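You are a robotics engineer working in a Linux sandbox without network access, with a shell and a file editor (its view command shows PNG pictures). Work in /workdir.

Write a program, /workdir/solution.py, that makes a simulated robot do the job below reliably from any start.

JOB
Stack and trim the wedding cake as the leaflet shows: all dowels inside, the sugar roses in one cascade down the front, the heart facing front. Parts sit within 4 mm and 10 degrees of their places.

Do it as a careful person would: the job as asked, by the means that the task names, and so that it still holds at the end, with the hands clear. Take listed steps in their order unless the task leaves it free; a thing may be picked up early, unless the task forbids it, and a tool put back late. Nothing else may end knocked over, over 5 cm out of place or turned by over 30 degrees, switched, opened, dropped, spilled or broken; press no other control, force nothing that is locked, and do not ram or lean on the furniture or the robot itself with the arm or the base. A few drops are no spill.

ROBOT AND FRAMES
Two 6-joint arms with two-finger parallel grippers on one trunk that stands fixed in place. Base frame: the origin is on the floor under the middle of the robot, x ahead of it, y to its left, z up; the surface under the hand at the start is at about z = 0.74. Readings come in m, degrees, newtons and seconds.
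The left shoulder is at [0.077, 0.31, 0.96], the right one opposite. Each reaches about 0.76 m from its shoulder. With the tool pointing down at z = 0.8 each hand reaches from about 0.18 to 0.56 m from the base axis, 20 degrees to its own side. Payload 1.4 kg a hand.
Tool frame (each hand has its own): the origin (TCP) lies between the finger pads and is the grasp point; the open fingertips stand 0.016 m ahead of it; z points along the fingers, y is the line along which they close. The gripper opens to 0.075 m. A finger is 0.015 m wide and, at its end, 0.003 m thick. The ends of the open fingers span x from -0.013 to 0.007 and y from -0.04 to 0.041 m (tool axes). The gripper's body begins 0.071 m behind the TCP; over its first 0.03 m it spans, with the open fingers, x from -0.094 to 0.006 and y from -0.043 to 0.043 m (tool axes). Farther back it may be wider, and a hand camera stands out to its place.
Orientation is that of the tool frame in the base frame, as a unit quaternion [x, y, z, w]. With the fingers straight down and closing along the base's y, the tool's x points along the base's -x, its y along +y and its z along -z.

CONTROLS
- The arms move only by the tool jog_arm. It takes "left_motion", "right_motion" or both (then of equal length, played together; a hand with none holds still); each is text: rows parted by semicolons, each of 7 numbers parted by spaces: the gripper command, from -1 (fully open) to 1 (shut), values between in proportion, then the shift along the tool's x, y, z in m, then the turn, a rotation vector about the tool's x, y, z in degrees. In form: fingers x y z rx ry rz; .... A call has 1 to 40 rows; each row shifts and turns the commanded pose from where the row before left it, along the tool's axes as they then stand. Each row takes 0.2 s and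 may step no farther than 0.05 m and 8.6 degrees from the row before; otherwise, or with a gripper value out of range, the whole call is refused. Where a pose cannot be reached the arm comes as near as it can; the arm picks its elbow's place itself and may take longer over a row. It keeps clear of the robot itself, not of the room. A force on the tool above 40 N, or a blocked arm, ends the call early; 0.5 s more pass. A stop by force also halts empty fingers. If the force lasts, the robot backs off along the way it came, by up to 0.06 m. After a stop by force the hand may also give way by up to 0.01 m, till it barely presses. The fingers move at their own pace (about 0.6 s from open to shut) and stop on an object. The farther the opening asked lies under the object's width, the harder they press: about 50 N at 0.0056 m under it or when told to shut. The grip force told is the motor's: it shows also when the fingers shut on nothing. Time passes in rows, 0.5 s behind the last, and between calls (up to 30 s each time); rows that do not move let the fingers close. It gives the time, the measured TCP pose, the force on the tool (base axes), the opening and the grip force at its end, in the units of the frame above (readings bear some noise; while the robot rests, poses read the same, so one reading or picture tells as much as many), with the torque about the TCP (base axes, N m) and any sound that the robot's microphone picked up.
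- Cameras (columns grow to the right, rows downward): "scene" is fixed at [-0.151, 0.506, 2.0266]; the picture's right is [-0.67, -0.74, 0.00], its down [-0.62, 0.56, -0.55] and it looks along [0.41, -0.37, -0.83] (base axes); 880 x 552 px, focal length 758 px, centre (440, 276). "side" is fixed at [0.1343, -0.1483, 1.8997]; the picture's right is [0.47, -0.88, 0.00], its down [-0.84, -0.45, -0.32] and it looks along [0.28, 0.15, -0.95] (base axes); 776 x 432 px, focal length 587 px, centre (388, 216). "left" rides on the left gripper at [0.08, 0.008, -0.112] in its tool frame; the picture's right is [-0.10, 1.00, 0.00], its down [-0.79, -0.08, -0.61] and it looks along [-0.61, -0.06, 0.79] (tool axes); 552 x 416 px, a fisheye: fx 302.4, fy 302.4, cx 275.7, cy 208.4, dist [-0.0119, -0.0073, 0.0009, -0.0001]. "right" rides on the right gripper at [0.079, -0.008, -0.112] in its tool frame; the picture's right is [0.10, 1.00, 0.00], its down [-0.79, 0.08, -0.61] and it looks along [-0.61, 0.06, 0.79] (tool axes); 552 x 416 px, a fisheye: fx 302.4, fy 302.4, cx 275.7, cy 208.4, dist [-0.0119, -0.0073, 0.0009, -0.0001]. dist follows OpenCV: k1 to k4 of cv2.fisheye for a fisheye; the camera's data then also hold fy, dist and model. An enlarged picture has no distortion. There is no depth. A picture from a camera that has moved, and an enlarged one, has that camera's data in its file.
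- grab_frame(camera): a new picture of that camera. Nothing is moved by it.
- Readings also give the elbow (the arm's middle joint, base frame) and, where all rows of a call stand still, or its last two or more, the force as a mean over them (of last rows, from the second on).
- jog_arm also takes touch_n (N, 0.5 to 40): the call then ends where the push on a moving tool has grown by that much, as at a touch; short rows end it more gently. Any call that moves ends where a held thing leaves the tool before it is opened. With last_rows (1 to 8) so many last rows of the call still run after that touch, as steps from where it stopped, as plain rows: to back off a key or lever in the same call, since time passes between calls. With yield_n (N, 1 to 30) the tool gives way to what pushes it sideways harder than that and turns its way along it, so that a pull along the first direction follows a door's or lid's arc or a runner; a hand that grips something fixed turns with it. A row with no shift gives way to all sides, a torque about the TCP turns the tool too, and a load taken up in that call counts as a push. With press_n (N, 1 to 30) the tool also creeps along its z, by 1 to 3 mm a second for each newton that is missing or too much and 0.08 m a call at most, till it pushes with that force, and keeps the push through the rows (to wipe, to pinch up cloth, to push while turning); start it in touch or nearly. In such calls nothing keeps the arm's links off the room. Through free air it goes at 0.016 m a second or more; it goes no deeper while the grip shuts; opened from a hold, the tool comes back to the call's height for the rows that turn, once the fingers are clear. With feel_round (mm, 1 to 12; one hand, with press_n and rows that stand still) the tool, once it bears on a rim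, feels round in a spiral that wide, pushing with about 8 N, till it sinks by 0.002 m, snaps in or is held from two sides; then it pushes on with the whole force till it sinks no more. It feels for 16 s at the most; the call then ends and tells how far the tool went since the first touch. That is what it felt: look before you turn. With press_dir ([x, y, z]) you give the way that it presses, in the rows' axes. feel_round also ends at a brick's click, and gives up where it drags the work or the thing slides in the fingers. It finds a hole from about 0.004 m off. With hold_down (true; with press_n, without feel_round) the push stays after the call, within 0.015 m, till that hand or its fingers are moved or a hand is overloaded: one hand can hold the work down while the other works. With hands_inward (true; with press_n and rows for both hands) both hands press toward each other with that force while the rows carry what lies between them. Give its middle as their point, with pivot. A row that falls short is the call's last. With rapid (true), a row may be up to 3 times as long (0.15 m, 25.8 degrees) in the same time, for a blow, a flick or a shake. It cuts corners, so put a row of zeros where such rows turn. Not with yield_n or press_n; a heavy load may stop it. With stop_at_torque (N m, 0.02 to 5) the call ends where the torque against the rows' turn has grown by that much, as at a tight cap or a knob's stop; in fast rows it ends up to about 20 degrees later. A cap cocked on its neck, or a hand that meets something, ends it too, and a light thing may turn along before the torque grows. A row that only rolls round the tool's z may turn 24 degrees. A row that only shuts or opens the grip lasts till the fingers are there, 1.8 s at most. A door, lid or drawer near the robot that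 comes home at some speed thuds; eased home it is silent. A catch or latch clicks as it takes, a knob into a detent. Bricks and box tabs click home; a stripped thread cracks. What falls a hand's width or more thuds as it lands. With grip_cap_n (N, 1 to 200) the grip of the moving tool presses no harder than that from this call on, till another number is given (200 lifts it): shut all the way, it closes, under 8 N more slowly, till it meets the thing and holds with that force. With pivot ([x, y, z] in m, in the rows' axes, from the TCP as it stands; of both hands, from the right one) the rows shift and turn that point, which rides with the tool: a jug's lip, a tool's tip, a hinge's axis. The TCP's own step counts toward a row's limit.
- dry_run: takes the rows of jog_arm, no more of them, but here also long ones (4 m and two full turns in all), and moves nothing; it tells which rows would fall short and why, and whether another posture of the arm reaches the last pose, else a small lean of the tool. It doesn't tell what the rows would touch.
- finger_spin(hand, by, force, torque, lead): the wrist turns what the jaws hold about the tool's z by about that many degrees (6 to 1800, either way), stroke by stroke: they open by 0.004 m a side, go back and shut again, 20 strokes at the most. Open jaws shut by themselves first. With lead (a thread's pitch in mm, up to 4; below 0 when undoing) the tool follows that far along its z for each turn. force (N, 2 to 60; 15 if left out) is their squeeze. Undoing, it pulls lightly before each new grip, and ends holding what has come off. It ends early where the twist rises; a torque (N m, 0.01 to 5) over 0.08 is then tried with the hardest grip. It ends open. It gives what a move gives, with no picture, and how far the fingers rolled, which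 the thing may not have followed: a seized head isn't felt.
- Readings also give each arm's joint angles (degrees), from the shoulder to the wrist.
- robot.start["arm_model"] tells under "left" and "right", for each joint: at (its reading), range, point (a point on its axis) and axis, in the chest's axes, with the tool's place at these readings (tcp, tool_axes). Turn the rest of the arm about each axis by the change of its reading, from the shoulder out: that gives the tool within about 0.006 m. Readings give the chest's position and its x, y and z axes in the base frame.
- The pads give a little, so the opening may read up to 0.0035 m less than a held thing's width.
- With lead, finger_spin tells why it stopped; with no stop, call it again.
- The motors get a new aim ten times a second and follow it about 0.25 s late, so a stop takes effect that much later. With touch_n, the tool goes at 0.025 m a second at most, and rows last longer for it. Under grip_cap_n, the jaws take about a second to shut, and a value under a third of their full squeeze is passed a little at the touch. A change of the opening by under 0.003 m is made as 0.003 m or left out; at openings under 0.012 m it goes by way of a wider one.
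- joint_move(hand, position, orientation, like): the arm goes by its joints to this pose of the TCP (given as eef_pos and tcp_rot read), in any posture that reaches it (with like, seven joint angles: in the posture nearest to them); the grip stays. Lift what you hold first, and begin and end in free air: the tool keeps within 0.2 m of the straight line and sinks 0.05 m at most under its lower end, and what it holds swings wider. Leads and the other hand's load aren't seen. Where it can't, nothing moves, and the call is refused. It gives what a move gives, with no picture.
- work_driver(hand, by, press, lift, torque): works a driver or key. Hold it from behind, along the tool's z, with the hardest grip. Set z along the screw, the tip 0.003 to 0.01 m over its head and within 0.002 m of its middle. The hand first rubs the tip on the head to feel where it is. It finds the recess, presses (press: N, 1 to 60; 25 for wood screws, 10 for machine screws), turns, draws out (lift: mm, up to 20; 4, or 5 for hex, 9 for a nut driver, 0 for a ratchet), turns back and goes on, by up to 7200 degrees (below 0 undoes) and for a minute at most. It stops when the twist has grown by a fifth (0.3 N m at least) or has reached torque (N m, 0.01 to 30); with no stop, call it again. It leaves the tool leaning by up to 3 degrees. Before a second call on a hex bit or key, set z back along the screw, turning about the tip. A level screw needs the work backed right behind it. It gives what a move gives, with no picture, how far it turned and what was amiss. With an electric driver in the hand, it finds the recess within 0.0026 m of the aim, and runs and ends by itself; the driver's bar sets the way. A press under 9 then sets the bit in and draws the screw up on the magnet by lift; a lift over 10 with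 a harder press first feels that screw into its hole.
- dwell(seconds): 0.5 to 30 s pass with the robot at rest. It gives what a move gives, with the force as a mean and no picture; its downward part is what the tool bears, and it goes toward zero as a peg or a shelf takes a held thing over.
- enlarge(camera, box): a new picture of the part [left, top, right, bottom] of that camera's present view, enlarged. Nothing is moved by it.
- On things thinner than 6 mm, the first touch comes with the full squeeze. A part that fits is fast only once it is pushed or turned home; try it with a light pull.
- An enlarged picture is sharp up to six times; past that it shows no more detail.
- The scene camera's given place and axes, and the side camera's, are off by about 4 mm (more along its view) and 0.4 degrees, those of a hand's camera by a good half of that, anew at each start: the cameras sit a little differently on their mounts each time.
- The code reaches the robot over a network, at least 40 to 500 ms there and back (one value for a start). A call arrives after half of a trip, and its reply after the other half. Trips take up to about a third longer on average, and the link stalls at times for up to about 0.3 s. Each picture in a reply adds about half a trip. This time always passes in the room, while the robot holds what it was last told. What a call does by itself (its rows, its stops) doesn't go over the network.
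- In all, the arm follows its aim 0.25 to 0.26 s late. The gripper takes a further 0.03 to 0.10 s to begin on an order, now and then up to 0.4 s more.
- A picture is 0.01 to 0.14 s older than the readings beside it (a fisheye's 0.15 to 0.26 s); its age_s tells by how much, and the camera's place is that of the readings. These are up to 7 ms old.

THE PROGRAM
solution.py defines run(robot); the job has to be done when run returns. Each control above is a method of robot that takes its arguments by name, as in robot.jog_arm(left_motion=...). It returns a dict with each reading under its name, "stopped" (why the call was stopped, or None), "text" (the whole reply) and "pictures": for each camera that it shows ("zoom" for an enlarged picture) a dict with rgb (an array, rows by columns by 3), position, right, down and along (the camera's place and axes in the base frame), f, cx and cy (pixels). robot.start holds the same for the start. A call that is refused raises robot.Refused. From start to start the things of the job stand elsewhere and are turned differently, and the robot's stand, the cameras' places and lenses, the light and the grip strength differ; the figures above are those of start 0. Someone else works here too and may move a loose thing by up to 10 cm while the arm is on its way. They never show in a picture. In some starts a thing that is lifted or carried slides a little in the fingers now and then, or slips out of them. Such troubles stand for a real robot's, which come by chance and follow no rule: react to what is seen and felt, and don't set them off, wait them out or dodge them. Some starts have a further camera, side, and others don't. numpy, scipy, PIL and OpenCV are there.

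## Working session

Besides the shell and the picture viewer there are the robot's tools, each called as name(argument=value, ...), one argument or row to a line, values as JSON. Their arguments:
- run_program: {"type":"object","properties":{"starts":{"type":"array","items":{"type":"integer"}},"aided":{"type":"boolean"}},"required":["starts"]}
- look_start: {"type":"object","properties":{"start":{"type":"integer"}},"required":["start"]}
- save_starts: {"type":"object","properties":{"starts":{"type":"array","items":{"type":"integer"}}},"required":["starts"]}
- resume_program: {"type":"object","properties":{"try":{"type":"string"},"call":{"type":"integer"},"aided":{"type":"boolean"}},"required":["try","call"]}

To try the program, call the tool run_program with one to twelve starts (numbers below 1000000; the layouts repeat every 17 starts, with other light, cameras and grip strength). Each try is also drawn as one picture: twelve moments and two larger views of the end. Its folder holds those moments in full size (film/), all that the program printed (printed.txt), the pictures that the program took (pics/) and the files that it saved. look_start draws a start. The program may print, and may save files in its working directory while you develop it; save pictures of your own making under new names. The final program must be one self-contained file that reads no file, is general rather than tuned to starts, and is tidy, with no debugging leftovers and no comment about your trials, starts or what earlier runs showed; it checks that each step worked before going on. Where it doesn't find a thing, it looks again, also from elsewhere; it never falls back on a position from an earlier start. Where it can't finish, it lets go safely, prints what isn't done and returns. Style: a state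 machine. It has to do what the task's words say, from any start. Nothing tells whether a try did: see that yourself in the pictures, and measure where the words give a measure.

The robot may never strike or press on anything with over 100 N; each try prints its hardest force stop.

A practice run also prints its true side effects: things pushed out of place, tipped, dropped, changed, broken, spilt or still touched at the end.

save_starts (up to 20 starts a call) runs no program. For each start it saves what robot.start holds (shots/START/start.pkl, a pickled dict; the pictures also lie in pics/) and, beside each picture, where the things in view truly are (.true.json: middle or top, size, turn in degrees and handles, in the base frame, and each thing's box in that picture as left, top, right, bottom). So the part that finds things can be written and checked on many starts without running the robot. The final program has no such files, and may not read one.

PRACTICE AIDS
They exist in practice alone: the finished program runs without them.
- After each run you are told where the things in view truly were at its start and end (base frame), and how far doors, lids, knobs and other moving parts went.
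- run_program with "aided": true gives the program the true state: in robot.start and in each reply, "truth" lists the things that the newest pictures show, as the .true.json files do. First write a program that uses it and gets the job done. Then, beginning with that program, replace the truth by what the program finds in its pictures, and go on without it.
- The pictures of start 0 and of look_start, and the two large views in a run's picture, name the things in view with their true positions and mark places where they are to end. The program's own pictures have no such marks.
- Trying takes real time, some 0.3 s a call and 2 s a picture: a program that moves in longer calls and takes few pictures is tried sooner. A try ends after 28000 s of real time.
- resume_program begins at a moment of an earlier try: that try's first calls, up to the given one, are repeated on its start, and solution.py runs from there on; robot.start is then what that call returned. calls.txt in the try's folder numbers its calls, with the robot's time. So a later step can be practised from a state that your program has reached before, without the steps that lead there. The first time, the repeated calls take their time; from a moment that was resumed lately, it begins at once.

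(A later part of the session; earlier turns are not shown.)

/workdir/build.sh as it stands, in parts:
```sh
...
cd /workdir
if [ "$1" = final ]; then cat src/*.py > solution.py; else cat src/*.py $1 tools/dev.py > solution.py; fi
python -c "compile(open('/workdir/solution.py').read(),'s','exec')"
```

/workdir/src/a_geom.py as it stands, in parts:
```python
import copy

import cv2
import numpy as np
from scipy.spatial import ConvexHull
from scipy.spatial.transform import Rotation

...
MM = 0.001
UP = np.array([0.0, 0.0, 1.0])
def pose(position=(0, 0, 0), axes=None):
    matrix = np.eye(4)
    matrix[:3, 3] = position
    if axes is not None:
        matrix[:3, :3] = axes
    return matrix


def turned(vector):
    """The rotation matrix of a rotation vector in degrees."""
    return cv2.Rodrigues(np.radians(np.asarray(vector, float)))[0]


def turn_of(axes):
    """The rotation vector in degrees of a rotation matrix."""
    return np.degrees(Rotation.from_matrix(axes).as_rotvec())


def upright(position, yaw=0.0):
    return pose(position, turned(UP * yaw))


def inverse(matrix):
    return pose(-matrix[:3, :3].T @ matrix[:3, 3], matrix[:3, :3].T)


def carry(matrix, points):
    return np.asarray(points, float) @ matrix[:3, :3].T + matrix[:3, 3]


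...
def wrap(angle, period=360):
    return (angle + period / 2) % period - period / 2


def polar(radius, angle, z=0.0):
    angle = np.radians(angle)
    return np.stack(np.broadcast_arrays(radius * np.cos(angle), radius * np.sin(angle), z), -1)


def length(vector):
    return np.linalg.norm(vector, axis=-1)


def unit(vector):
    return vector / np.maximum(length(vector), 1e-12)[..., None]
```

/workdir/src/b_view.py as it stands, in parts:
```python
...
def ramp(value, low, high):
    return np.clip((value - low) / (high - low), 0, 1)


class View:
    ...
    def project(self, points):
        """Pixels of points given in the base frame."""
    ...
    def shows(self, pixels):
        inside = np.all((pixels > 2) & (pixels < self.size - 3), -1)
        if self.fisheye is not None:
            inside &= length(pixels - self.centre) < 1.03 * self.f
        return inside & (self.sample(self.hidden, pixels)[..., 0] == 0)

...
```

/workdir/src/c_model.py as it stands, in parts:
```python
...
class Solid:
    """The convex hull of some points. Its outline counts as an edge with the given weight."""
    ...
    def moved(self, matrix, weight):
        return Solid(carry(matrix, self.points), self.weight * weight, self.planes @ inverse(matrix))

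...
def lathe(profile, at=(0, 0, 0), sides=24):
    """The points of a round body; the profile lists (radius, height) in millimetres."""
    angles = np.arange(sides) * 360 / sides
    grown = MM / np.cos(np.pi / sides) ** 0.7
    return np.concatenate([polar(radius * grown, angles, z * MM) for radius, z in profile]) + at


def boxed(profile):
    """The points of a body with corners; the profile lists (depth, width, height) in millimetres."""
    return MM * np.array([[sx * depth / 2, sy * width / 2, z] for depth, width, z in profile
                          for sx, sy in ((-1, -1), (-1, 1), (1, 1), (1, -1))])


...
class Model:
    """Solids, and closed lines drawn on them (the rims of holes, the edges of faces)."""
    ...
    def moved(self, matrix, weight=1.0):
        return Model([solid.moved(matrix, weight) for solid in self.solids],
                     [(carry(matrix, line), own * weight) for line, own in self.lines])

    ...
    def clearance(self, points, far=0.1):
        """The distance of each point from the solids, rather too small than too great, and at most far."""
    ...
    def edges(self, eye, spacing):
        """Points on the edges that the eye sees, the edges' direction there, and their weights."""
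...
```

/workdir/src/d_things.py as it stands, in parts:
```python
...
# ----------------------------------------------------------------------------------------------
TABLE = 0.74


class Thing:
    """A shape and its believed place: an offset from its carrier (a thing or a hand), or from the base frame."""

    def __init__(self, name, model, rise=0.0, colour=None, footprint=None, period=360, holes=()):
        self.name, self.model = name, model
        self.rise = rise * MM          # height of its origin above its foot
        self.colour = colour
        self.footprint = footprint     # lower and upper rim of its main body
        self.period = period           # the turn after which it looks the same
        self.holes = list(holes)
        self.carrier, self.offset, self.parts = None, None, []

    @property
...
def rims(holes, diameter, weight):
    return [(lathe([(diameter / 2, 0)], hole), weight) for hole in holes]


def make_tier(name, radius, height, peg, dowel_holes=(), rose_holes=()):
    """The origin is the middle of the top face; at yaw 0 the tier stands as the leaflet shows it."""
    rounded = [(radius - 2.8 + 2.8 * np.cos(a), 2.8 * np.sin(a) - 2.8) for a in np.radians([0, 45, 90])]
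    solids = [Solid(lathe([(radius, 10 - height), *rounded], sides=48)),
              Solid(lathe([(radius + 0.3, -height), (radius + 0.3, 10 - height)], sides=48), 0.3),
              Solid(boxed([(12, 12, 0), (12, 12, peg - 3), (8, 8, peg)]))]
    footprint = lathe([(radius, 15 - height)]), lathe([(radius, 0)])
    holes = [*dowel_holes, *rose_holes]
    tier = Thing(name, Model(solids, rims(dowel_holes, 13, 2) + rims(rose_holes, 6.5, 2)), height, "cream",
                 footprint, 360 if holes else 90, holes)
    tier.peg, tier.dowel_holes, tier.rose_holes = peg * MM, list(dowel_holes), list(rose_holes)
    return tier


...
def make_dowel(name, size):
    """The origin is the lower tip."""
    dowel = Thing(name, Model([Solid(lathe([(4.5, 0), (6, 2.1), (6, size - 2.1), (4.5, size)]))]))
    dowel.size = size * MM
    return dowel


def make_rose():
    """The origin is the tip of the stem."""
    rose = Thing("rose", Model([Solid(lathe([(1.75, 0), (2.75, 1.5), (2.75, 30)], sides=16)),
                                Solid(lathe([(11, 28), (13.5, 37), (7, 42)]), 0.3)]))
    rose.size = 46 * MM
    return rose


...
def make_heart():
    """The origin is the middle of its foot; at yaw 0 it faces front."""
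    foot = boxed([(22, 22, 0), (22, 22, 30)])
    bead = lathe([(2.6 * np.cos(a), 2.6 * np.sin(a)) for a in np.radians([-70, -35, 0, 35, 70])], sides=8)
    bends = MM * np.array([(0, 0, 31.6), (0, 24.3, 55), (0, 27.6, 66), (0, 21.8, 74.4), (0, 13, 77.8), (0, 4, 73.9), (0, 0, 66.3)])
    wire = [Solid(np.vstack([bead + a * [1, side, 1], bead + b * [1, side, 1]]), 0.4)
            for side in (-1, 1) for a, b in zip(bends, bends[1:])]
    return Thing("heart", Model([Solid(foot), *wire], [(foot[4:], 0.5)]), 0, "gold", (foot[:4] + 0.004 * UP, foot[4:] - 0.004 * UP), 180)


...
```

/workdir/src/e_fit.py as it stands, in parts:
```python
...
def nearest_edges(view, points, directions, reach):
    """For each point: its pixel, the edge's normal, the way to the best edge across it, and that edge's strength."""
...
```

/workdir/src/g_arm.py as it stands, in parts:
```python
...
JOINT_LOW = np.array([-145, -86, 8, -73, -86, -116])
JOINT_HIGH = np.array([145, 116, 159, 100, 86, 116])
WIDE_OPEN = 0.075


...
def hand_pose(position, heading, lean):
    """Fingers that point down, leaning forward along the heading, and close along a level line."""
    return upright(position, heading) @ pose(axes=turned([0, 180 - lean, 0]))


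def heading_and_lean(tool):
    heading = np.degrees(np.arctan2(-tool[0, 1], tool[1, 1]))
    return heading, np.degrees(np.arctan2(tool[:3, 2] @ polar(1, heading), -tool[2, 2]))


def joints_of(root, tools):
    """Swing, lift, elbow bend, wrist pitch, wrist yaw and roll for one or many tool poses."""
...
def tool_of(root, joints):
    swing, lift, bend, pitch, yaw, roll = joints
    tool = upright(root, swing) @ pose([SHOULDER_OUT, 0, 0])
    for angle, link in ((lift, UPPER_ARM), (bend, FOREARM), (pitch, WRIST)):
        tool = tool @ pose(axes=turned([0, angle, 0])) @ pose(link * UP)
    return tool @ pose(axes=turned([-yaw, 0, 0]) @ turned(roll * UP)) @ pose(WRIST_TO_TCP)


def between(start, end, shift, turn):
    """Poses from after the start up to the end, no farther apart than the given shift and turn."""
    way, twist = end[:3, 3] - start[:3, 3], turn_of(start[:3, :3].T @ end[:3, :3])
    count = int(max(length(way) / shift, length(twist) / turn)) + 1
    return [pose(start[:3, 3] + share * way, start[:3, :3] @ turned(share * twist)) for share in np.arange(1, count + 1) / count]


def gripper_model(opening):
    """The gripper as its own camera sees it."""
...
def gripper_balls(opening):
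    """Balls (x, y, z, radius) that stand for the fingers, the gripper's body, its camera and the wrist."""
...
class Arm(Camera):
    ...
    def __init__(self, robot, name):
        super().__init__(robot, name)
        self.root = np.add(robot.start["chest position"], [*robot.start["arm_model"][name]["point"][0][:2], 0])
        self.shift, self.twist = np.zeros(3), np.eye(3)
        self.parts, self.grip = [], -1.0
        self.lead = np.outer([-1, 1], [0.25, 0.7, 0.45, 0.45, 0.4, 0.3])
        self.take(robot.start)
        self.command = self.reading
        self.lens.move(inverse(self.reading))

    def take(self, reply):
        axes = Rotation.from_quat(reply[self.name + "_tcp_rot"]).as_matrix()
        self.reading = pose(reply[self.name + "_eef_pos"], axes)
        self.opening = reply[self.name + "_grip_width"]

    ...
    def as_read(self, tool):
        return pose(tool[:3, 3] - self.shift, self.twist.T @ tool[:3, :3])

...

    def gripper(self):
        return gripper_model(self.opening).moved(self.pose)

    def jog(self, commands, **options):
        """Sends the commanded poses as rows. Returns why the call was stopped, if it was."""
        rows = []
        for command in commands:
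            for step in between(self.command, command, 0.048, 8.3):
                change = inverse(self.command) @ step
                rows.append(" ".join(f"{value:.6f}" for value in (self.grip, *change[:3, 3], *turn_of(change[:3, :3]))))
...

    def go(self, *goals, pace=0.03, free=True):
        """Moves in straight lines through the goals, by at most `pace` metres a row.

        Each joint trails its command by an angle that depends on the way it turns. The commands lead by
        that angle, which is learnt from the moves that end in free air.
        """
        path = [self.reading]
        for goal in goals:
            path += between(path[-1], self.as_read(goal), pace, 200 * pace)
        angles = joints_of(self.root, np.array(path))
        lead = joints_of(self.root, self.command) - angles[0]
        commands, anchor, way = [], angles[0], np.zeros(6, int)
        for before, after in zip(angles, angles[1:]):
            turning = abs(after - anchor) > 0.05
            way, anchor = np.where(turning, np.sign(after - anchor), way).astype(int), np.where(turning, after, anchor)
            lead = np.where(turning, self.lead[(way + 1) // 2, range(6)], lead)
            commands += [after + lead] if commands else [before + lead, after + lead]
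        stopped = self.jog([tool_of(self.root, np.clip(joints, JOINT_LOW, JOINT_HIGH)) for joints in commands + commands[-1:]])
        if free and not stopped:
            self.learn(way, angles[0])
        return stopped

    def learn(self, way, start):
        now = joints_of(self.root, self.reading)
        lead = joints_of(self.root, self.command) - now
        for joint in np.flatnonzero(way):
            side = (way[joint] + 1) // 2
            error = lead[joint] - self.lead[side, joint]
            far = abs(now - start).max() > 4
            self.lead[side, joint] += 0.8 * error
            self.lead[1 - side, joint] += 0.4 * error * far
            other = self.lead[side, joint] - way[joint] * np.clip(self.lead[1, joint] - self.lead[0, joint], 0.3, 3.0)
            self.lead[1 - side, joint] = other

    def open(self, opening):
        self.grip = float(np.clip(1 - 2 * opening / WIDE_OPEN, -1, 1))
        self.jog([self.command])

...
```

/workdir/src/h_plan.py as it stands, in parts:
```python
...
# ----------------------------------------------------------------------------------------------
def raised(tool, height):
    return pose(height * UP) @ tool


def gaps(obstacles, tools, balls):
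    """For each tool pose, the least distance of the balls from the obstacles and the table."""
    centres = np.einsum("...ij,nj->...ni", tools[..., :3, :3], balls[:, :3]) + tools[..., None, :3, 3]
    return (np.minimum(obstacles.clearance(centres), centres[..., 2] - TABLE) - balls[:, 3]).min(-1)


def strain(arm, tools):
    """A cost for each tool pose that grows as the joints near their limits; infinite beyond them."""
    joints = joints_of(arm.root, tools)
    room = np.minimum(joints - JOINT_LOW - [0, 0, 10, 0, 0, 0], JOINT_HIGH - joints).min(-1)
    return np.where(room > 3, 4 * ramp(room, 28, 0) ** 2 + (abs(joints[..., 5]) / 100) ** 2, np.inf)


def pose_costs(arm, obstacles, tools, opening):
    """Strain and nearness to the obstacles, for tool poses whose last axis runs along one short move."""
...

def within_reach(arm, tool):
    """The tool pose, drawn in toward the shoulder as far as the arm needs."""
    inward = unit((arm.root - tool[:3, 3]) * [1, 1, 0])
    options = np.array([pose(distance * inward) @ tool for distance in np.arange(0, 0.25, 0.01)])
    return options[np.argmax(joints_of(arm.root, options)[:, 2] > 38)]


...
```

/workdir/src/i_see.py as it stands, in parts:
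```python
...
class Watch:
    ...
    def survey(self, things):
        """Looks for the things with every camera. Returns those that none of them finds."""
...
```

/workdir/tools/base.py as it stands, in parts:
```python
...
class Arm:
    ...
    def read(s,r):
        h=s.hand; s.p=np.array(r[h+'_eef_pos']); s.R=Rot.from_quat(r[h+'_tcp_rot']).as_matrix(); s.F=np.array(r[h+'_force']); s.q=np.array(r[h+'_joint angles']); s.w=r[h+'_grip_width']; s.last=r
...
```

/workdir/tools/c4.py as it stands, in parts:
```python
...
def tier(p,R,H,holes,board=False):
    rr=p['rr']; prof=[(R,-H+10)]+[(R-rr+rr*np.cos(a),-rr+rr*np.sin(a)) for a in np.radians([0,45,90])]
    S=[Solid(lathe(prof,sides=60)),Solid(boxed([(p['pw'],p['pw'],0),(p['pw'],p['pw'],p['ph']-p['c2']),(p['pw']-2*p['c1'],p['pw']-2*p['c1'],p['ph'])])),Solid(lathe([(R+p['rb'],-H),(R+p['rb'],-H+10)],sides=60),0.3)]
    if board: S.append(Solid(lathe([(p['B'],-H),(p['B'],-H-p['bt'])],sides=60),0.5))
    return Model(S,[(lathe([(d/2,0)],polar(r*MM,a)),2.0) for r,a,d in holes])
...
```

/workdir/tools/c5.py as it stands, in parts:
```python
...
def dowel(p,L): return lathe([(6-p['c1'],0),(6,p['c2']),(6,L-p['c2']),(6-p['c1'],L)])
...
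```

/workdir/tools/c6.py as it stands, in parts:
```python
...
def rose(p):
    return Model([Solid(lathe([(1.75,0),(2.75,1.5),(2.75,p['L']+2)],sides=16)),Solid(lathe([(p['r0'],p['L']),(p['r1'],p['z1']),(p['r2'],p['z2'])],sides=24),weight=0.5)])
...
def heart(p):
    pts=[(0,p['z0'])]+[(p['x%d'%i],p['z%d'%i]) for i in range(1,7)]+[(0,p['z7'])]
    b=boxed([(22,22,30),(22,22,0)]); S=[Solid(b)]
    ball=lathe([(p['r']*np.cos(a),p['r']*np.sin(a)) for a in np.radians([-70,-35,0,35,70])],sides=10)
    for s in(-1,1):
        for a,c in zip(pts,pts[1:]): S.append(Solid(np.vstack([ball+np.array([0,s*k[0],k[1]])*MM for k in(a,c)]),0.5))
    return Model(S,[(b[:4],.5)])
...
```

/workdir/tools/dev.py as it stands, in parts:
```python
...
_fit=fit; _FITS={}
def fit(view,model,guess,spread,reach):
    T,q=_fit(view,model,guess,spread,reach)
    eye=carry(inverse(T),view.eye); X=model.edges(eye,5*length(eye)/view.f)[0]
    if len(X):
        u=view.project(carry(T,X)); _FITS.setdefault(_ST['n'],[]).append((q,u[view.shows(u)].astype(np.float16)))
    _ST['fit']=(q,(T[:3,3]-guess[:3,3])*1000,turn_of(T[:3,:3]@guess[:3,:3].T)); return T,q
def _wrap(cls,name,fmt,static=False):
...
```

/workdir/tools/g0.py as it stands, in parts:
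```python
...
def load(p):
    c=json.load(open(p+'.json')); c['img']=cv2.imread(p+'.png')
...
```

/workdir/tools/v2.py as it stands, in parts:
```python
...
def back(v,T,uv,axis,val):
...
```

```bash
cd /workdir; python - <<'E'
import re
def sub(f,a,b):
    s=open(f).read(); assert s.count(a)==1,(f,a,s.count(a)); open(f,'w').write(s.replace(a,b))
sub('src/a_geom.py','''def inverse(matrix):
    return pose(-matrix[:3, :3].T @ matrix[:3, 3], matrix[:3, :3].T)
''','''def raised(matrix, height):
    return pose(height * UP) @ matrix


def squashed(factor):
    """Scales along y."""
    return np.diag([1, factor, 1, 1.0])
''')
sub('src/a_geom.py','import numpy as np\n','import numpy as np\nfrom numpy.linalg import inv as inverse\n')
sub('src/h_plan.py','''def raised(tool, height):
    return pose(height * UP) @ tool


''','')
s=open('src/e_fit.py').read()
s=s[:s.index('def fit(')]+'''def fit(view, model, guess, spread, reach, give=1e-6):
    """Moves the model from the guess till its edges lie on the picture's.

    spread: how far the guess may be off, as three shifts and three turns (base axes).
    reach: how far from the model's edges the picture is searched at first, in metres.
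    give: by what share the model may be squashed along its y.
    Returns the pose, and the share of the visible edges that the picture confirms.
    """
    placed, gone, prior = guess, np.zeros(7), np.diag(np.array([*spread, give], float) ** -2)
    scale = view.f / length(view.eye - guess[:3, 3])
    widest = np.clip(reach * scale, 3, 60)
    for window in [*np.geomspace(widest, 3, 1 + int(2.5 * np.log(widest / 3))).round().astype(int), 3]:
        local, directions, weights = model.edges(carry(inverse(placed), view.eye), 5 / scale)
        shown = view.shows(view.project(carry(placed, local))) if len(local) else np.zeros(0, bool)
        if shown.sum() < 10:
            return guess, 0.0
        points, directions, weights = carry(placed, local[shown]), directions[shown] @ placed[:3, :3].T, weights[shown]
        pixels, normal, offset, strength = nearest_edges(view, points, directions, window)
        slide = np.stack([((view.project(points + 1e-5 * axis) - pixels) * normal).sum(1) for axis in np.eye(3)], 1) / 1e-5
        rates = np.c_[slide, np.radians(np.cross(points - placed[:3, 3], slide)), slide @ placed[:3, 1] * local[shown, 1]]
        step = np.zeros(7)
        for width in np.geomspace(window, max(0.7, window / 5), 6):
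            trust = 0.25 * weights * strength / (width + (offset - rates @ step) ** 2 / width) ** 2
            step = np.linalg.solve(rates.T @ (rates * trust[:, None]) + prior, rates.T @ (trust * offset) - prior @ gone)
        placed = pose(placed[:3, 3] + step[:3], turned(step[3:6]) @ placed[:3, :3]) @ squashed(1 + step[6])
        gone += step
    confirmed = (strength > 0.15) & (abs(offset - rates @ step) < max(1.0, 0.0003 * scale))
    return placed, weights @ confirmed / (weights.sum() + 3)


'''
open('src/e_fit.py','w').write(s)
sub('tools/dev.py','''def fit(view,model,guess,spread,reach):
    T,q=_fit(view,model,guess,spread,reach)''','''def fit(view,model,guess,spread,reach,*give):
    T,q=_fit(view,model,guess,spread,reach,*give)''')
sub('tools/dev.py',"turn_of(T[:3,:3]@guess[:3,:3].T))","turn_of(unit(T[:3,:3].T).T@unit(guess[:3,:3].T)))")
E
grep -n "cap\|creep\|slid" -r tools/e*.py tools/g0.py | head -20; cat runs/017_start0/pics/001_*.json | head -c 600; ls shots | head -3; python - <<'E'
import json,glob
f=glob.glob('/workdir/shots/0/**/*.true.json',recursive=True); print(f)
T=json.load(open(f[0])); print(json.dumps(T)[:900])
E
```

```text
tools/e1.py:9:    mode,v=[('cap',3),('cap',4),('cap',5),('cap',6),('cap',7),('pos',0.010),('pos',0.009),('both',5)][n]
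tools/e1.py:17:        elif mode=='cap': A.g=1; A.go(A.cp,n=12,grip_cap_n=v)
tools/e1.py:18:        else: A.g=G(0.009); A.go(A.cp,n=12,grip_cap_n=v)
tools/e2.py:8:    caps=M[n%len(M)]
tools/e2.py:13:        s='%s %s: '%(name,caps)
tools/e2.py:21:            for v in caps:
tools/e2.py:22:                A.g=1; A.go(A.cp,n=1,grip_cap_n=v); s+='c'+st(A)
tools/e3.py:19:    Q.g=1; Q.go(Q.cp,n=8,grip_cap_n=7); c=Q.cp.copy(); cR=Q.cR.copy()
tools/e3.py:31:    Q.g=1; Q.go(Q.cp,n=8,grip_cap_n=15); Q.rep(); robot.enlarge(camera='right',box=[126,0,426,300]); c=Q.cp.copy(); cR=Q.cR.copy()
{"position": [0.1938, 0.4604, 1.1193], "right": [0.0915, 0.9957, 0.0117], "down": [0.7884, -0.0796, 0.61], "along": [0.6083, -0.0466, -0.7923], "f": 302.4, "cx": 275.7, "cy": 208.4, "fy": 302.4, "dist": [-0.0119, -0.0073, 0.0009, -0.0001], "model": "fisheye", "age_s": 0.211}0
1
10
['/workdir/shots/0/pics/000_side.true.json', '/workdir/shots/0/pics/000_scene.true.json', '/workdir/shots/0/pics/000_right.true.json', '/workdir/shots/0/pics/000_left.true.json']
{"time_s": 0.0, "things": [{"name": "long dowel", "centre": [0.578, 0.251, 0.786], "size": [0.012, 0.012, 0.076], "yaw": -82.0, "tilt": 0, "foot_top_z": [0.748, 0.824], "box": [316, 113, 324, 130]}, {"name": "long dowel", "centre": [0.585, 0.202, 0.786], "size": [0.012, 0.012, 0.076], "yaw": -82.0, "tilt": 0, "foot_top_z": [0.748, 0.824], "box": [338, 120, 346, 137]}, {"name": "long dowel", "centre": [0.592, 0.152, 0.786], "size": [0.012, 0.012, 0.076], "yaw": -82.0, "tilt": 0, "foot_top_z": [0.748, 0.824], "box": [361, 127, 368, 144]}, {"name": "long dowel", "centre": [0.599, 0.103, 0.786], "size": [0.012, 0.012, 0.076], "yaw": -82.0, "tilt": 0, "foot_top_z": [0.748, 0.824], "box": [384, 135, 390, 152]}, {"name": "medium cake tier", "centre": [0.388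, 0.21, 0.786], "size": [0.14, 0.14, 0.092], "yaw": 90.0, "tilt": 0, "foot_top_z": [0.74, 0.832], "box": [255, 172, 329, 247]}, {"name": "sh
```

```bash
cd /workdir; cat tools/e2.py tools/e4.py | cut -c1-220; for d in runs/013_*; do echo $d; head -c 900 $d/printed.txt; done | cut -c1-330 | head -40
```

```text
def run(robot):
    import os
    n=int(os.getcwd().split('start')[-1])//17
    L=Arm(robot,'left'); Q=Arm(robot,'right')
    def st(A): return '%.1f/%.1f '%(A.w*1000,A.last[A.hand+'_finger_force'])
    def G(w): return 1-2*w/0.075
    M=[(7.9,),(9,),(10,),(12,),(14,),(5,9),(6,11),(5,7,9,11)]
    caps=M[n%len(M)]
    def find(A,name):
        robot.grab_frame(camera=A.hand); A.read(robot.dwell(seconds=0.5))
        return [x for x in A.last['truth'] if name in x['name']][0]
    for A,name,z in ((L,'medium',0.820),(Q,'small',0.808)):
        s='%s %s: '%(name,caps)
        t=[x for x in robot.start['truth'] if name in x['name']][0]
        P=np.array(t['centre'][:2]+[z]); az=(t['yaw']+45+50)%90-50
        A.g=G(0.034); A.go(P+[0,0,0.1],tool_axes(az,25))
        for k in range(4):
            t=find(A,name); P=np.array(t['centre'][:2]+[z]); az=(t['yaw']+45-az+45)%90-45+az
            A.go(P+[0,0,0.005],tool_axes(az,25),step=0.02); settle(A,P,2)
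            s+='\n  | '
            for v in caps:
                A.g=1; A.go(A.cp,n=1,grip_cap_n=v); s+='c'+st(A)
                for i in range(3): A.read(robot.dwell(seconds=0.5)); s+=st(A)
            if k==0: robot.enlarge(camera=A.hand,box=[126,0,426,300])
            c=A.cp.copy()
            A.go(A.cp+[0.012*np.cos(np.radians(az)),0.012*np.sin(np.radians(az)),0.05],step=0.008,hold=5); s+='up '+st(A)
            for d in (0.5,10,20):
                A.read(robot.dwell(seconds=d)); t=[x for x in A.last['truth'] if name in x['name']][0]
                s+=st(A)+'(%.0f,%.0f) '%((A.p[2]-t['centre'][2])*1000,t['yaw'])
                if A.w<0.005: break
            if k==0: robot.enlarge(camera=A.hand,box=[126,0,426,300])
            A.go(c+[0,0,0.005],step=0.008); s+=st(A)
            bad=0.004<A.w<0.0105
            A.g=G(0.034); A.go(A.cp,n=1); A.go(A.cp+[0,0,0.05])
            if bad: break
        robot.enlarge(camera=A.hand,box=[126,0,426,300]); A.go(A.cp+[0,0,0.1])
        open('log.txt','a').write(s+'\n')
def run(robot):
    L=Arm(robot,'left'); Q=Arm(robot,'right'); log=[]
    Q.g=G(0.03); L.go([0.3,0.25,1.1],tool_axes(-40,45))
    P=np.array([0.42,-0.08,1.08])
    for az,lean in ((25,35),(110,35),(-50,60)):
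        Q.go([0.35,-0.25,1.1],tool_axes(az,lean)); Q.go(P if az>0 else P+[0,-0.05,0],hold=2); Q.rep()
        B=Q.p+Q.R@[-0.03,0,-0.05]
        p,R=view_pose('left',B,-65,0 if az<100 else -10,0.3,22); print(ik('left',p,R)[0],p)
        L.go(p,R,hold=2); pic=robot.grab_frame(camera='left')['pictures']['left']
        log.append(dict(p=Q.p,R=Q.R,w=Q.w,pics=[pic,aim(robot,'left',B,110,pic),robot.grab_frame(camera='right')['pictures']['right']]))
        L.go([0.3,0.25,1.1])
    pickle.dump(log,open('log.pkl','wb'))
runs/013_start408
runs/013_start425
runs/013_start442
runs/013_start459
runs/013_start476
runs/013_start493
runs/013_start510
runs/013_start527
```

```bash
cd /workdir; for d in runs/013_*; do cat $d/log.txt | cut -c1-260; done | head -44
```

```text
medium (7.9,): 
  | c17.1/4.3 16.0/5.4 15.3/7.5 14.8/5.5 up 13.7/6.8 13.7/6.4 (36,89) 13.7/6.2 (37,88) 13.7/6.5 (39,86) 13.8/7.1 
  | c16.4/7.0 15.1/16.8 14.7/5.0 14.6/4.5 up 13.7/6.5 13.6/6.3 (35,84) 13.6/6.1 (36,83) 13.6/5.8 (37,80) 13.8/7.0 
  | c16.8/5.7 15.6/6.5 15.1/3.9 14.6/8.1 up 14.0/4.9 14.0/4.7 (37,78) 14.0/4.5 (37,76) 14.0/4.8 (39,72) 14.1/4.6 
  | c16.5/6.9 15.2/6.8 14.8/5.3 14.7/4.6 up 13.8/5.7 13.8/6.6 (37,71) 13.8/5.8 (37,71) 13.8/5.4 (38,69) 13.8/5.7 
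small (7.9,): 
  | c15.6/9.1 14.9/5.5 14.8/5.3 14.7/14.2 up 13.8/5.0 13.8/5.9 (31,-147) 13.8/5.8 (30,-147) 13.8/5.5 (31,-147) 13.8/5.5 
  | c16.0/5.8 14.4/4.1 14.3/4.3 14.3/3.9 up 13.6/6.4 13.6/7.2 (30,-146) 13.6/6.3 (30,-146) 13.6/6.6 (31,-146) 13.6/6.7 
  | c15.4/14.0 14.4/7.4 13.9/5.1 13.9/5.3 up 13.9/5.3 13.9/4.3 (31,-146) 13.9/5.2 (30,-146) 13.9/5.1 (31,-146) 14.0/5.3 
  | c15.6/6.7 15.5/6.3 15.4/6.0 15.4/5.9 up 14.0/5.2 14.0/5.3 (30,-145) 14.0/5.1 (30,-145) 14.0/4.6 (30,-145) 14.0/4.7 
medium (9,): 
  | c16.0/5.7 15.2/6.7 14.8/5.6 14.4/8.3 up 14.0/5.2 14.0/5.7 (37,88) 14.0/5.3 (38,87) 14.0/5.6 (39,85) 14.0/5.7 
  | c16.4/7.7 15.2/7.6 14.8/5.3 14.4/7.6 up 14.0/5.4 14.0/5.7 (37,82) 14.0/5.9 (37,82) 14.0/5.2 (40,80) 14.0/6.2 
  | c16.4/9.4 15.4/5.4 14.4/6.3 14.4/6.3 up 13.6/6.9 13.4/6.7 (35,78) 13.4/6.3 (36,77) 13.4/6.4 (38,75) 13.4/7.0 
  | c16.0/9.8 15.2/5.7 14.4/6.3 14.2/5.4 up 13.4/6.8 13.4/6.7 (36,73) 13.4/6.8 (38,72) 13.4/6.0 (38,71) 13.6/6.6 
small (9,): 
  | c15.2/7.1 13.8/5.2 13.8/6.0 13.8/5.7 up 13.8/6.3 13.8/5.5 (31,-146) 13.8/5.8 (31,-146) 13.8/5.6 (30,-146) 13.8/5.8 
  | c15.2/8.2 14.0/6.2 13.8/5.7 13.8/5.8 up 13.8/5.5 13.8/6.0 (31,-146) 13.8/5.4 (31,-146) 13.8/5.3 (30,-146) 13.8/5.7 
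  | c15.6/9.4 15.2/6.3 14.8/6.3 14.4/16.9 up 13.8/5.1 13.8/5.0 (30,-146) 13.8/5.4 (30,-146) 13.8/5.7 (31,-146) 13.8/5.8 
  | c16.0/10.5 15.4/7.4 15.2/7.0 15.2/6.8 up 14.0/5.5 14.0/6.1 (30,-147) 14.0/5.5 (30,-147) 14.0/5.3 (30,-147) 14.0/5.2 
medium (10,): 
  | c16.2/9.3 15.2/18.7 14.5/6.4 14.2/8.1 up 13.2/7.3 13.2/7.1 (36,88) 13.2/7.3 (37,86) 12.9/6.6 (39,81) 13.2/6.5 
  | c15.5/9.5 14.5/18.1 13.9/6.0 13.5/7.9 up 12.9/8.1 12.5/7.9 (36,78) 12.5/7.5 (36,77) 12.5/7.6 (38,74) 12.5/7.2 
  | c15.5/10.6 14.5/5.3 13.9/6.6 13.5/6.2 up 12.9/6.2 12.9/7.1 (36,73) 12.9/7.1 (37,72) 12.9/6.4 (39,69) 12.9/6.7 
  | c15.5/9.5 14.5/18.8 13.9/6.3 13.5/8.0 up 12.9/6.2 12.9/5.9 (36,66) 12.9/6.4 (36,64) 12.5/8.1 (38,60) 12.5/7.7 
small (10,): 
  | c15.2/7.6 13.9/9.6 13.5/7.8 13.2/7.7 up 13.2/7.6 13.2/7.1 (31,-147) 13.2/7.0 (31,-147) 13.2/7.4 (31,-147) 13.2/7.5 
  | c15.5/8.7 14.2/6.9 13.5/7.9 13.2/6.8 up 13.2/7.1 13.2/7.7 (30,-147) 13.2/7.7 (31,-147) 13.2/6.8 (30,-147) 13.2/6.8 
  | c15.5/9.0 14.5/17.6 13.9/5.8 13.5/8.3 up 13.5/7.1 13.5/7.6 (30,-146) 13.5/6.9 (30,-146) 13.5/6.9 (31,-146) 13.5/7.0 
  | c15.5/10.2 14.9/6.1 14.2/7.0 13.9/6.9 up 13.5/6.5 13.2/6.7 (30,-146) 13.2/7.4 (30,-146) 13.2/7.1 (30,-146) 13.2/7.3 
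medium (12,): 
  | c16.2/9.4 15.1/11.8 14.4/8.2 14.0/7.6 up 13.0/8.2 12.6/7.8 (37,88) 12.6/7.3 (38,87) 12.6/7.2 (39,83) 12.2/9.3 
  | c15.1/8.9 14.0/11.6 13.3/8.2 13.0/13.2 up 11.9/8.6 11.9/8.4 (36,81) 11.9/8.5 (36,79) 11.9/7.6 (39,73) 11.5/7.7 
  | c14.8/10.1 13.7/12.1 13.0/8.7 13.0/7.6 up 11.2/10.4 11.2/10.1 (35,69) 11.2/9.5 (36,66) 10.8/7.9 (38,54) 8.3/15.6 
small (12,): 
  | c15.1/7.3 13.7/7.8 13.7/7.1 13.7/7.5 up 12.2/9.8 12.2/8.6 (31,-147) 12.2/8.8 (31,-147) 12.2/9.1 (31,-147) 12.2/10.0 
  | c14.8/6.8 13.3/7.7 12.2/10.7 12.2/10.3 up 11.9/9.9 11.9/9.2 (31,-147) 11.9/9.9 (30,-147) 11.9/8.9 (31,-147) 11.9/9.6 
  | c14.0/9.7 12.2/9.8 12.2/8.4 12.2/8.6 up 11.9/8.8 11.9/8.0 (30,-147) 11.9/9.0 (30,-147) 11.9/8.7 (30,-147) 12.2/9.7 
  | c13.0/8.2 11.9/11.1 11.5/10.2 11.5/9.9 up 11.5/10.2 11.5/10.1 (31,-147) 11.5/9.6 (30,-147) 11.5/9.6 (31,-147) 11.5/9.8 
medium (14,): 
  | c16.0/10.8 14.5/9.8 13.8/12.5 13.2/9.9 up 12.0/10.0 11.8/9.3 (37,87) 11.8/8.9 (38,83) 9.5/11.8 (39,79) 9.5/11.2 
small (14,): 
  | c15.0/12.9 13.2/10.6 12.7/8.7 12.7/8.2 up 11.8/13.3 11.5/11.0 (31,-147) 11.5/10.4 (30,-147) 11.5/10.4 (30,-147) 11.5/10.4 
  | c13.2/8.3 11.8/8.0 10.7/16.1 10.3/14.0 up 10.0/12.8 10.0/13.3 (31,-147) 10.0/12.8 (30,-147) 10.0/12.4 (30,-147) 10.0/13.2 
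```

```bash
cd /workdir; python - <<'E'
def sub(f,a,b):
    s=open(f).read(); assert s.count(a)==1,(f,a,s.count(a)); open(f,'w').write(s.replace(a,b))
f='src/g_arm.py'
sub(f,'''WIDE_OPEN = 0.075
''','''JOINT_GIVE = np.array([0.7, 0.7, 0.7, 3.0, 3.0, 3.0])    # degrees per newton metre
SWING_BACKLASH = 0.11
WIDE_OPEN = 0.075
''')
sub(f,'''def between(''','''def sag(root, joints, weight):
    """The angles by which a weight in the fingers pulls the joints back."""
    levers = np.array([tool_of(root, joints + step)[2, 3] for step in np.degrees(1e-4) * np.eye(6)]) - tool_of(root, joints)[2, 3]
    return JOINT_GIVE * weight * levers / 1e-4


def between(''')
sub(f,'''        self.parts, self.grip = [], -1.0
''','''        self.parts, self.grip, self.load = [], -1.0, 0.0
        self.swing = None
''')
sub(f,'''        self.take(robot.start)
        self.command = self.reading
''','''        self.take(robot.start)
        self.command = self.motors
''')
sub(f,'''        self.reading = pose(reply[self.name + "_eef_pos"], axes)
''','''        self.motors = pose(reply[self.name + "_eef_pos"], axes)
        swing = joints_of(self.root, self.motors)[0]
        self.swing = swing if self.swing is None else np.clip(self.swing, swing - SWING_BACKLASH, swing + SWING_BACKLASH)
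        self.reading = upright(self.root, self.swing - swing) @ pose(-self.root) @ self.motors
''')
sub(f,'''                self.command = self.reading
''','''                self.command = self.motors
''')
sub(f,"[0.25, 0.7, 0.45, 0.45, 0.4, 0.3]","[0.3, 1.0, 0.6, 0.5, 0.42, 0.3]")
s=open(f).read()
a=s.index('    def go('); b=s.index('    def open(')
s=s[:a]+'''    def go(self, *goals, pace=0.03, free=True):
        """Moves in straight lines through the goals, by at most `pace` metres a row.

        Each joint trails its command by an angle that depends on the load and on the way it turns. The
        commands lead by that angle, which is learnt from the moves that end in free air.
        """
        path = [self.reading]
        for goal in goals:
            path += between(path[-1], self.as_read(goal), pace, 200 * pace)
        angles = joints_of(self.root, np.array(path))
        lead, anchor, way, commands = self.trail(), angles[0], np.zeros(6, int), []
        for before, after in zip(angles, angles[1:]):
            turning = abs(after - anchor) > 0.05
            way, anchor = np.where(turning, np.sign(after - anchor), way).astype(int), np.where(turning, after, anchor)
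            lead = np.where(turning, self.lead[(way + 1) // 2, range(6)], np.clip(lead, *self.lead))
            commands += [joints + lead + sag(self.root, joints, self.load) for joints in ([after] if commands else [before, after])]
        stopped = self.jog([tool_of(self.root, np.clip(joints, JOINT_LOW, JOINT_HIGH)) for joints in commands + commands[-1:]])
        if free and not stopped:
            self.learn(way, abs(angles[-1] - angles[0]).max() > 4)
        return stopped

    def trail(self):
        now = joints_of(self.root, self.reading)
        return joints_of(self.root, self.command) - now - sag(self.root, now, self.load)

    def learn(self, way, far):
        trail = self.trail()
        for joint in np.flatnonzero(way):
            side = (way[joint] + 1) // 2
            error = trail[joint] - self.lead[side, joint]
            self.lead[side, joint] += 0.7 * error
            self.lead[1 - side, joint] += 0.4 * error * far
            play = np.clip(self.lead[1, joint] - self.lead[0, joint], 0.3, 3.5)
            self.lead[1 - side, joint] = self.lead[side, joint] - way[joint] * play

'''+s[b:]
s=s.replace('''    def gripper(self):
        return gripper_model(self.opening).moved(self.pose)
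''','''    def gripper(self):
        return gripper_model(self.opening).moved(self.pose)

    def bulk(self, tool=None):
        """The room that the hand takes up."""
        balls = gripper_balls(self.opening)
        corners = balls[:, None, :3] + balls[:, None, 3:] * unit(np.array(list(itertools.product((-1, 1), repeat=3))))
        return Model([Solid(carry(self.pose if tool is None else tool, corners))])
''')
open(f,'w').write(s)
sub('src/a_geom.py','import copy\n','import copy\nimport itertools\nfrom collections import namedtuple\n')
f='src/d_things.py'
sub(f,'''TABLE = 0.74

''','''TABLE = 0.74

# How a part is held: the grip's height over its origin, the headings (from its own yaw) and the lean of the
# hand that suit it, the opening to approach with, the opening and force when gripped, and its weight.
Hold = namedtuple("Hold", "height headings lean opening width force weight")
ANY_HEADING = np.arange(-180, 180, 10)

''')
sub(f,'''        self.holes = list(holes)
''','''        self.holes = list(holes)
        self.hold, self.squash = None, 1.0
''')
sub(f,'''    tier.peg, tier.dowel_holes, tier.rose_holes = peg * MM, list(dowel_holes), list(rose_holes)
''','''    tier.peg, tier.dowel_holes, tier.rose_holes = peg * MM, list(dowel_holes), list(rose_holes)
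    tier.hold = Hold((peg - 11.5) * MM, (-135, -45, 45, 135), 30, 0.034, 0.014, 8.2, 1.65e-5 * radius ** 2 * height)
''')
sub(f,'''Solid(boxed([(12, 12, 0), (12, 12, peg - 3), (8, 8, peg)]))]
''','''Solid(boxed([(12, 12, 0), (12, 12, peg - 3), (8, 8, peg)]))]
    creases = [(boxed([(12, 12, 0), (12, 12, peg - 3)])[[corner, corner + 4]], 0.4) for corner in range(4)]
''')
sub(f,"Model(solids, rims(dowel_holes, 13, 2)","Model(solids, creases + rims(dowel_holes, 13, 2)")
sub(f,'''    dowel = Thing(name, Model([Solid(lathe([(4.5, 0), (6, 2.1), (6, size - 2.1), (4.5, size)]))]))
    dowel.size = size * MM
''','''    dowel = Thing(name, Model([Solid(lathe([(4.5, 0), (6, 2.1), (6, size - 2.1), (4.5, size)]))]), period=10)
    dowel.size, dowel.stem = size * MM, size * MM
    dowel.hold = Hold((size - 8) * MM, ANY_HEADING, 35, 0.032, 0.011, 25, 0)
''')
sub(f,'''(7, 42)]), 0.3)]))
    rose.size = 46 * MM
''','''(7, 42)]), 0.3)]), period=10)
    rose.size, rose.stem = 46 * MM, 28 * MM
    rose.hold = Hold(40 * MM, ANY_HEADING, 40, 0.044, 0.029, 10, 0)
''')
sub(f,'''    return Thing("heart", Model([Solid(foot), *wire], [(foot[4:], 0.5)]), 0, "gold", (foot[:4] + 0.004 * UP, foot[4:] - 0.004 * UP), 180)
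''','''    heart = Thing("heart", Model([Solid(foot), *wire], [(foot[4:], 0.5)]), 0, "gold", (foot[:4] + 0.004 * UP, foot[4:] - 0.004 * UP), 180)
    heart.hold = Hold(24 * MM, (-90, 90), 35, 0.044, 0.021, 15, 0)
    return heart
''')
f='src/h_plan.py'
s=open(f).read()
a=s.index('def within_reach')
s=s[:a]+'''class Slot:
    """A place for a part: its seat on the thing that takes it, and how far it slides in."""

    def __init__(self, name, parts, host, seat, depth, let_go=0.0):
        self.name, self.parts, self.host = name, parts, host
        self.seat, self.depth = pose(seat), depth
        self.let_go = let_go    # the height over the seat at which the fingers open


Plan = namedtuple("Plan", "cost arm part grasp spin")
LEANS = np.arange(15, 51, 5)


def grasps_of(part, headings):
    """Tool poses in the part's frame, by lean and heading."""
    return np.array([[hand_pose(part.hold.height * UP, heading, lean) for heading in headings] for lean in LEANS])


def plan_move(world, arm, part, slot):
    """The best way for this arm to hold the part, and the turn about its own axis with which it lands in the slot."""
    hold, obstacles, goal = part.hold, world.obstacles(part), slot.host.pose @ slot.seat
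    headings = np.array(hold.headings)
    grasps = grasps_of(part, headings)
    pick = pose_costs(arm, obstacles, np.stack([raised(part.pose @ grasps, height) for height in (0, 0.035)], -3), hold.opening)
    heights = slot.let_go, slot.depth, slot.depth + 0.015
    tools = np.stack([raised(goal @ grasps, height) for height in heights], -3)
    place = pose_costs(arm, obstacles, tools, hold.width + 0.01)
    if slot.let_go:
        mouth = raised(goal, slot.depth)[:3, 3]
        eyes = tools[:, :, 1, :3, :3] @ arm.lens.eye + tools[:, :, 1, :3, 3]
        sight = mouth + unit(eyes - mouth)[..., None, :] * np.arange(0.018, 0.09, 0.005)[:, None]
        place += 3 * ramp(obstacles.clearance(sight).min(-1), 0.007, 0)
    spins = headings - headings[:, None]
    total = pick[:, :, None] + place[:, None] + (((LEANS - hold.lean) / 15) ** 2)[:, None, None]
    total = np.where(spins % part.period == 0, total, np.inf)
    lean, start, end = np.unravel_index(total.argmin(), total.shape)
    return Plan(total.min(), arm, part, grasps[lean, start], spins[start, end])


def plan_watch(world, arm, slot, holder, tool):
    """A pose from which this arm's camera sees the slot from the side of the other hand."""
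    peg = raised(slot.host.pose @ slot.seat, slot.depth)[:3, 3] * [1, 1, 0] + (slot.host.place[2] + 0.02) * UP
    obstacles = world.obstacles() + holder.bulk(tool) + holder.bulk(raised(tool, 0.04))
    options = [(heading, distance, lean) for heading in ANY_HEADING for distance in (0.16, 0.19, 0.22) for lean in (35, 45, 55)]
    tools = np.array([hand_pose(peg + polar(-distance, heading, (distance + 0.13) * np.tan(np.radians(68 - lean)) - 0.08 * np.cos(np.radians(lean + 35))), heading, lean)
                      for heading, distance, lean in options])
    headings, distances, leans = np.array(options).T
    aside = abs(wrap(headings - heading_and_lean(tool)[0]))
    cost = strain(arm, tools) + ((aside - 90) / 30) ** 2 + 10 * distances + ((leans - 45) / 15) ** 2
    cost += 20 * ramp(gaps(obstacles, tools, gripper_balls(WIDE_OPEN)), 0.06, 0.02)
    return tools[cost.argmin()], cost.min()


'''+s[a:]
open(f,'w').write(s)
E
cat > tools/pl.py <<'E'
exec(open('/workdir/tools/s1.py').read().split("if __name__")[0])
np.set_printoptions(precision=0)
class FR:
    def __init__(s,n): s.start=pickle.load(open('/workdir/shots/%d/start.pkl'%n,'rb'))
SV=pickle.load(open('/workdir/my/survey.pkl','rb')); print(SV[0])
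E
python tools/pl.py | cut -c1-600
```

```text
Traceback (most recent call last):
  File "/workdir/tools/pl.py", line 5, in <module>
    SV=pickle.load(open('/workdir/my/survey.pkl','rb')); print(SV[0])
                                                               ~~^^^
KeyError: 0
```

```bash
cd /workdir; cat > tools/pl.py <<'E'
exec(open('/workdir/tools/s1.py').read().split("if __name__")[0])
np.set_printoptions(precision=0)
class FR:
    def __init__(s,n): s.start=pickle.load(open('/workdir/shots/%d/start.pkl'%n,'rb'))
SV=pickle.load(open('/workdir/my/survey.pkl','rb'))
print(list(SV.items())[:2], len(SV)); print([k for k in SV if k[0]==0])
E
python tools/pl.py | cut -c1-900; sed -n 14,25p tools/s1.py; cat tools/lay.py | head -8
```

```text
[((0, 'scene', 'large'), (array([[ 1.,  0., -0.,  0.],
       [-0.,  1., -0., -0.],
       [ 0.,  0.,  1.,  1.],
       [ 0.,  0.,  0.,  1.]]), np.float64(0.9753711201079622))), ((0, 'scene', 'medium'), (array([[ 1., -0.,  0.,  1.],
       [ 0.,  1., -0., -0.],
       [ 0.,  0.,  1.,  1.],
       [ 0.,  0.,  0.,  1.]]), np.float64(0.27400835073068897)))] 204
[(0, 'scene', 'large'), (0, 'scene', 'medium'), (0, 'scene', 'small'), (0, 'scene', 'rack'), (0, 'scene', 'block'), (0, 'scene', 'heart'), (0, 'side', 'large'), (0, 'side', 'medium'), (0, 'side', 'small'), (0, 'side', 'rack'), (0, 'side', 'block'), (0, 'side', 'heart')]
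  for n in range(17):
    s=pickle.load(open('shots/%d/start.pkl'%n,'rb')); tp=true_poses(n)
    for cam in ('scene','side'):
        v=View(s['pictures'][cam]); line='%2d %-5s'%(n,cam); t0=time.time()
        for key in ('large','medium','small','rack','block','heart'):
            th=getattr(W,key); T,q=find(v,th,(0.5,0),0.66,(0.004,0.5)); out[n,cam,key]=(T,q)
            if q>0.65: v=v.behind([th.whole().moved(T)])
            if T is None: line+=' | %-14s'%'-'
            elif key in tp: line+=' | %.2f %4.0f %4.0f'%(q,length((T[:3,3]-tp[key][0])[:2])*1000,wrap(yaw_of(T)-tp[key][1],th.period))
            else: line+=' | %.2f %.2f %.2f %.0f'%(q,*T[:2,3],yaw_of(T))
        print(line,'%.1fs'%(time.time()-t0))
  pickle.dump(out,open('my/survey.pkl','wb'))
import json,glob,pickle,numpy as np
def truth(n):
    T={}
    for f in sorted(glob.glob('/workdir/shots/%d/pics/*.true.json'%n)):
        for t in json.load(open(f))['things']:
            T[(t['name'],tuple(t['centre']))]=t
    return list(T.values())
if __name__=='__main__':
```

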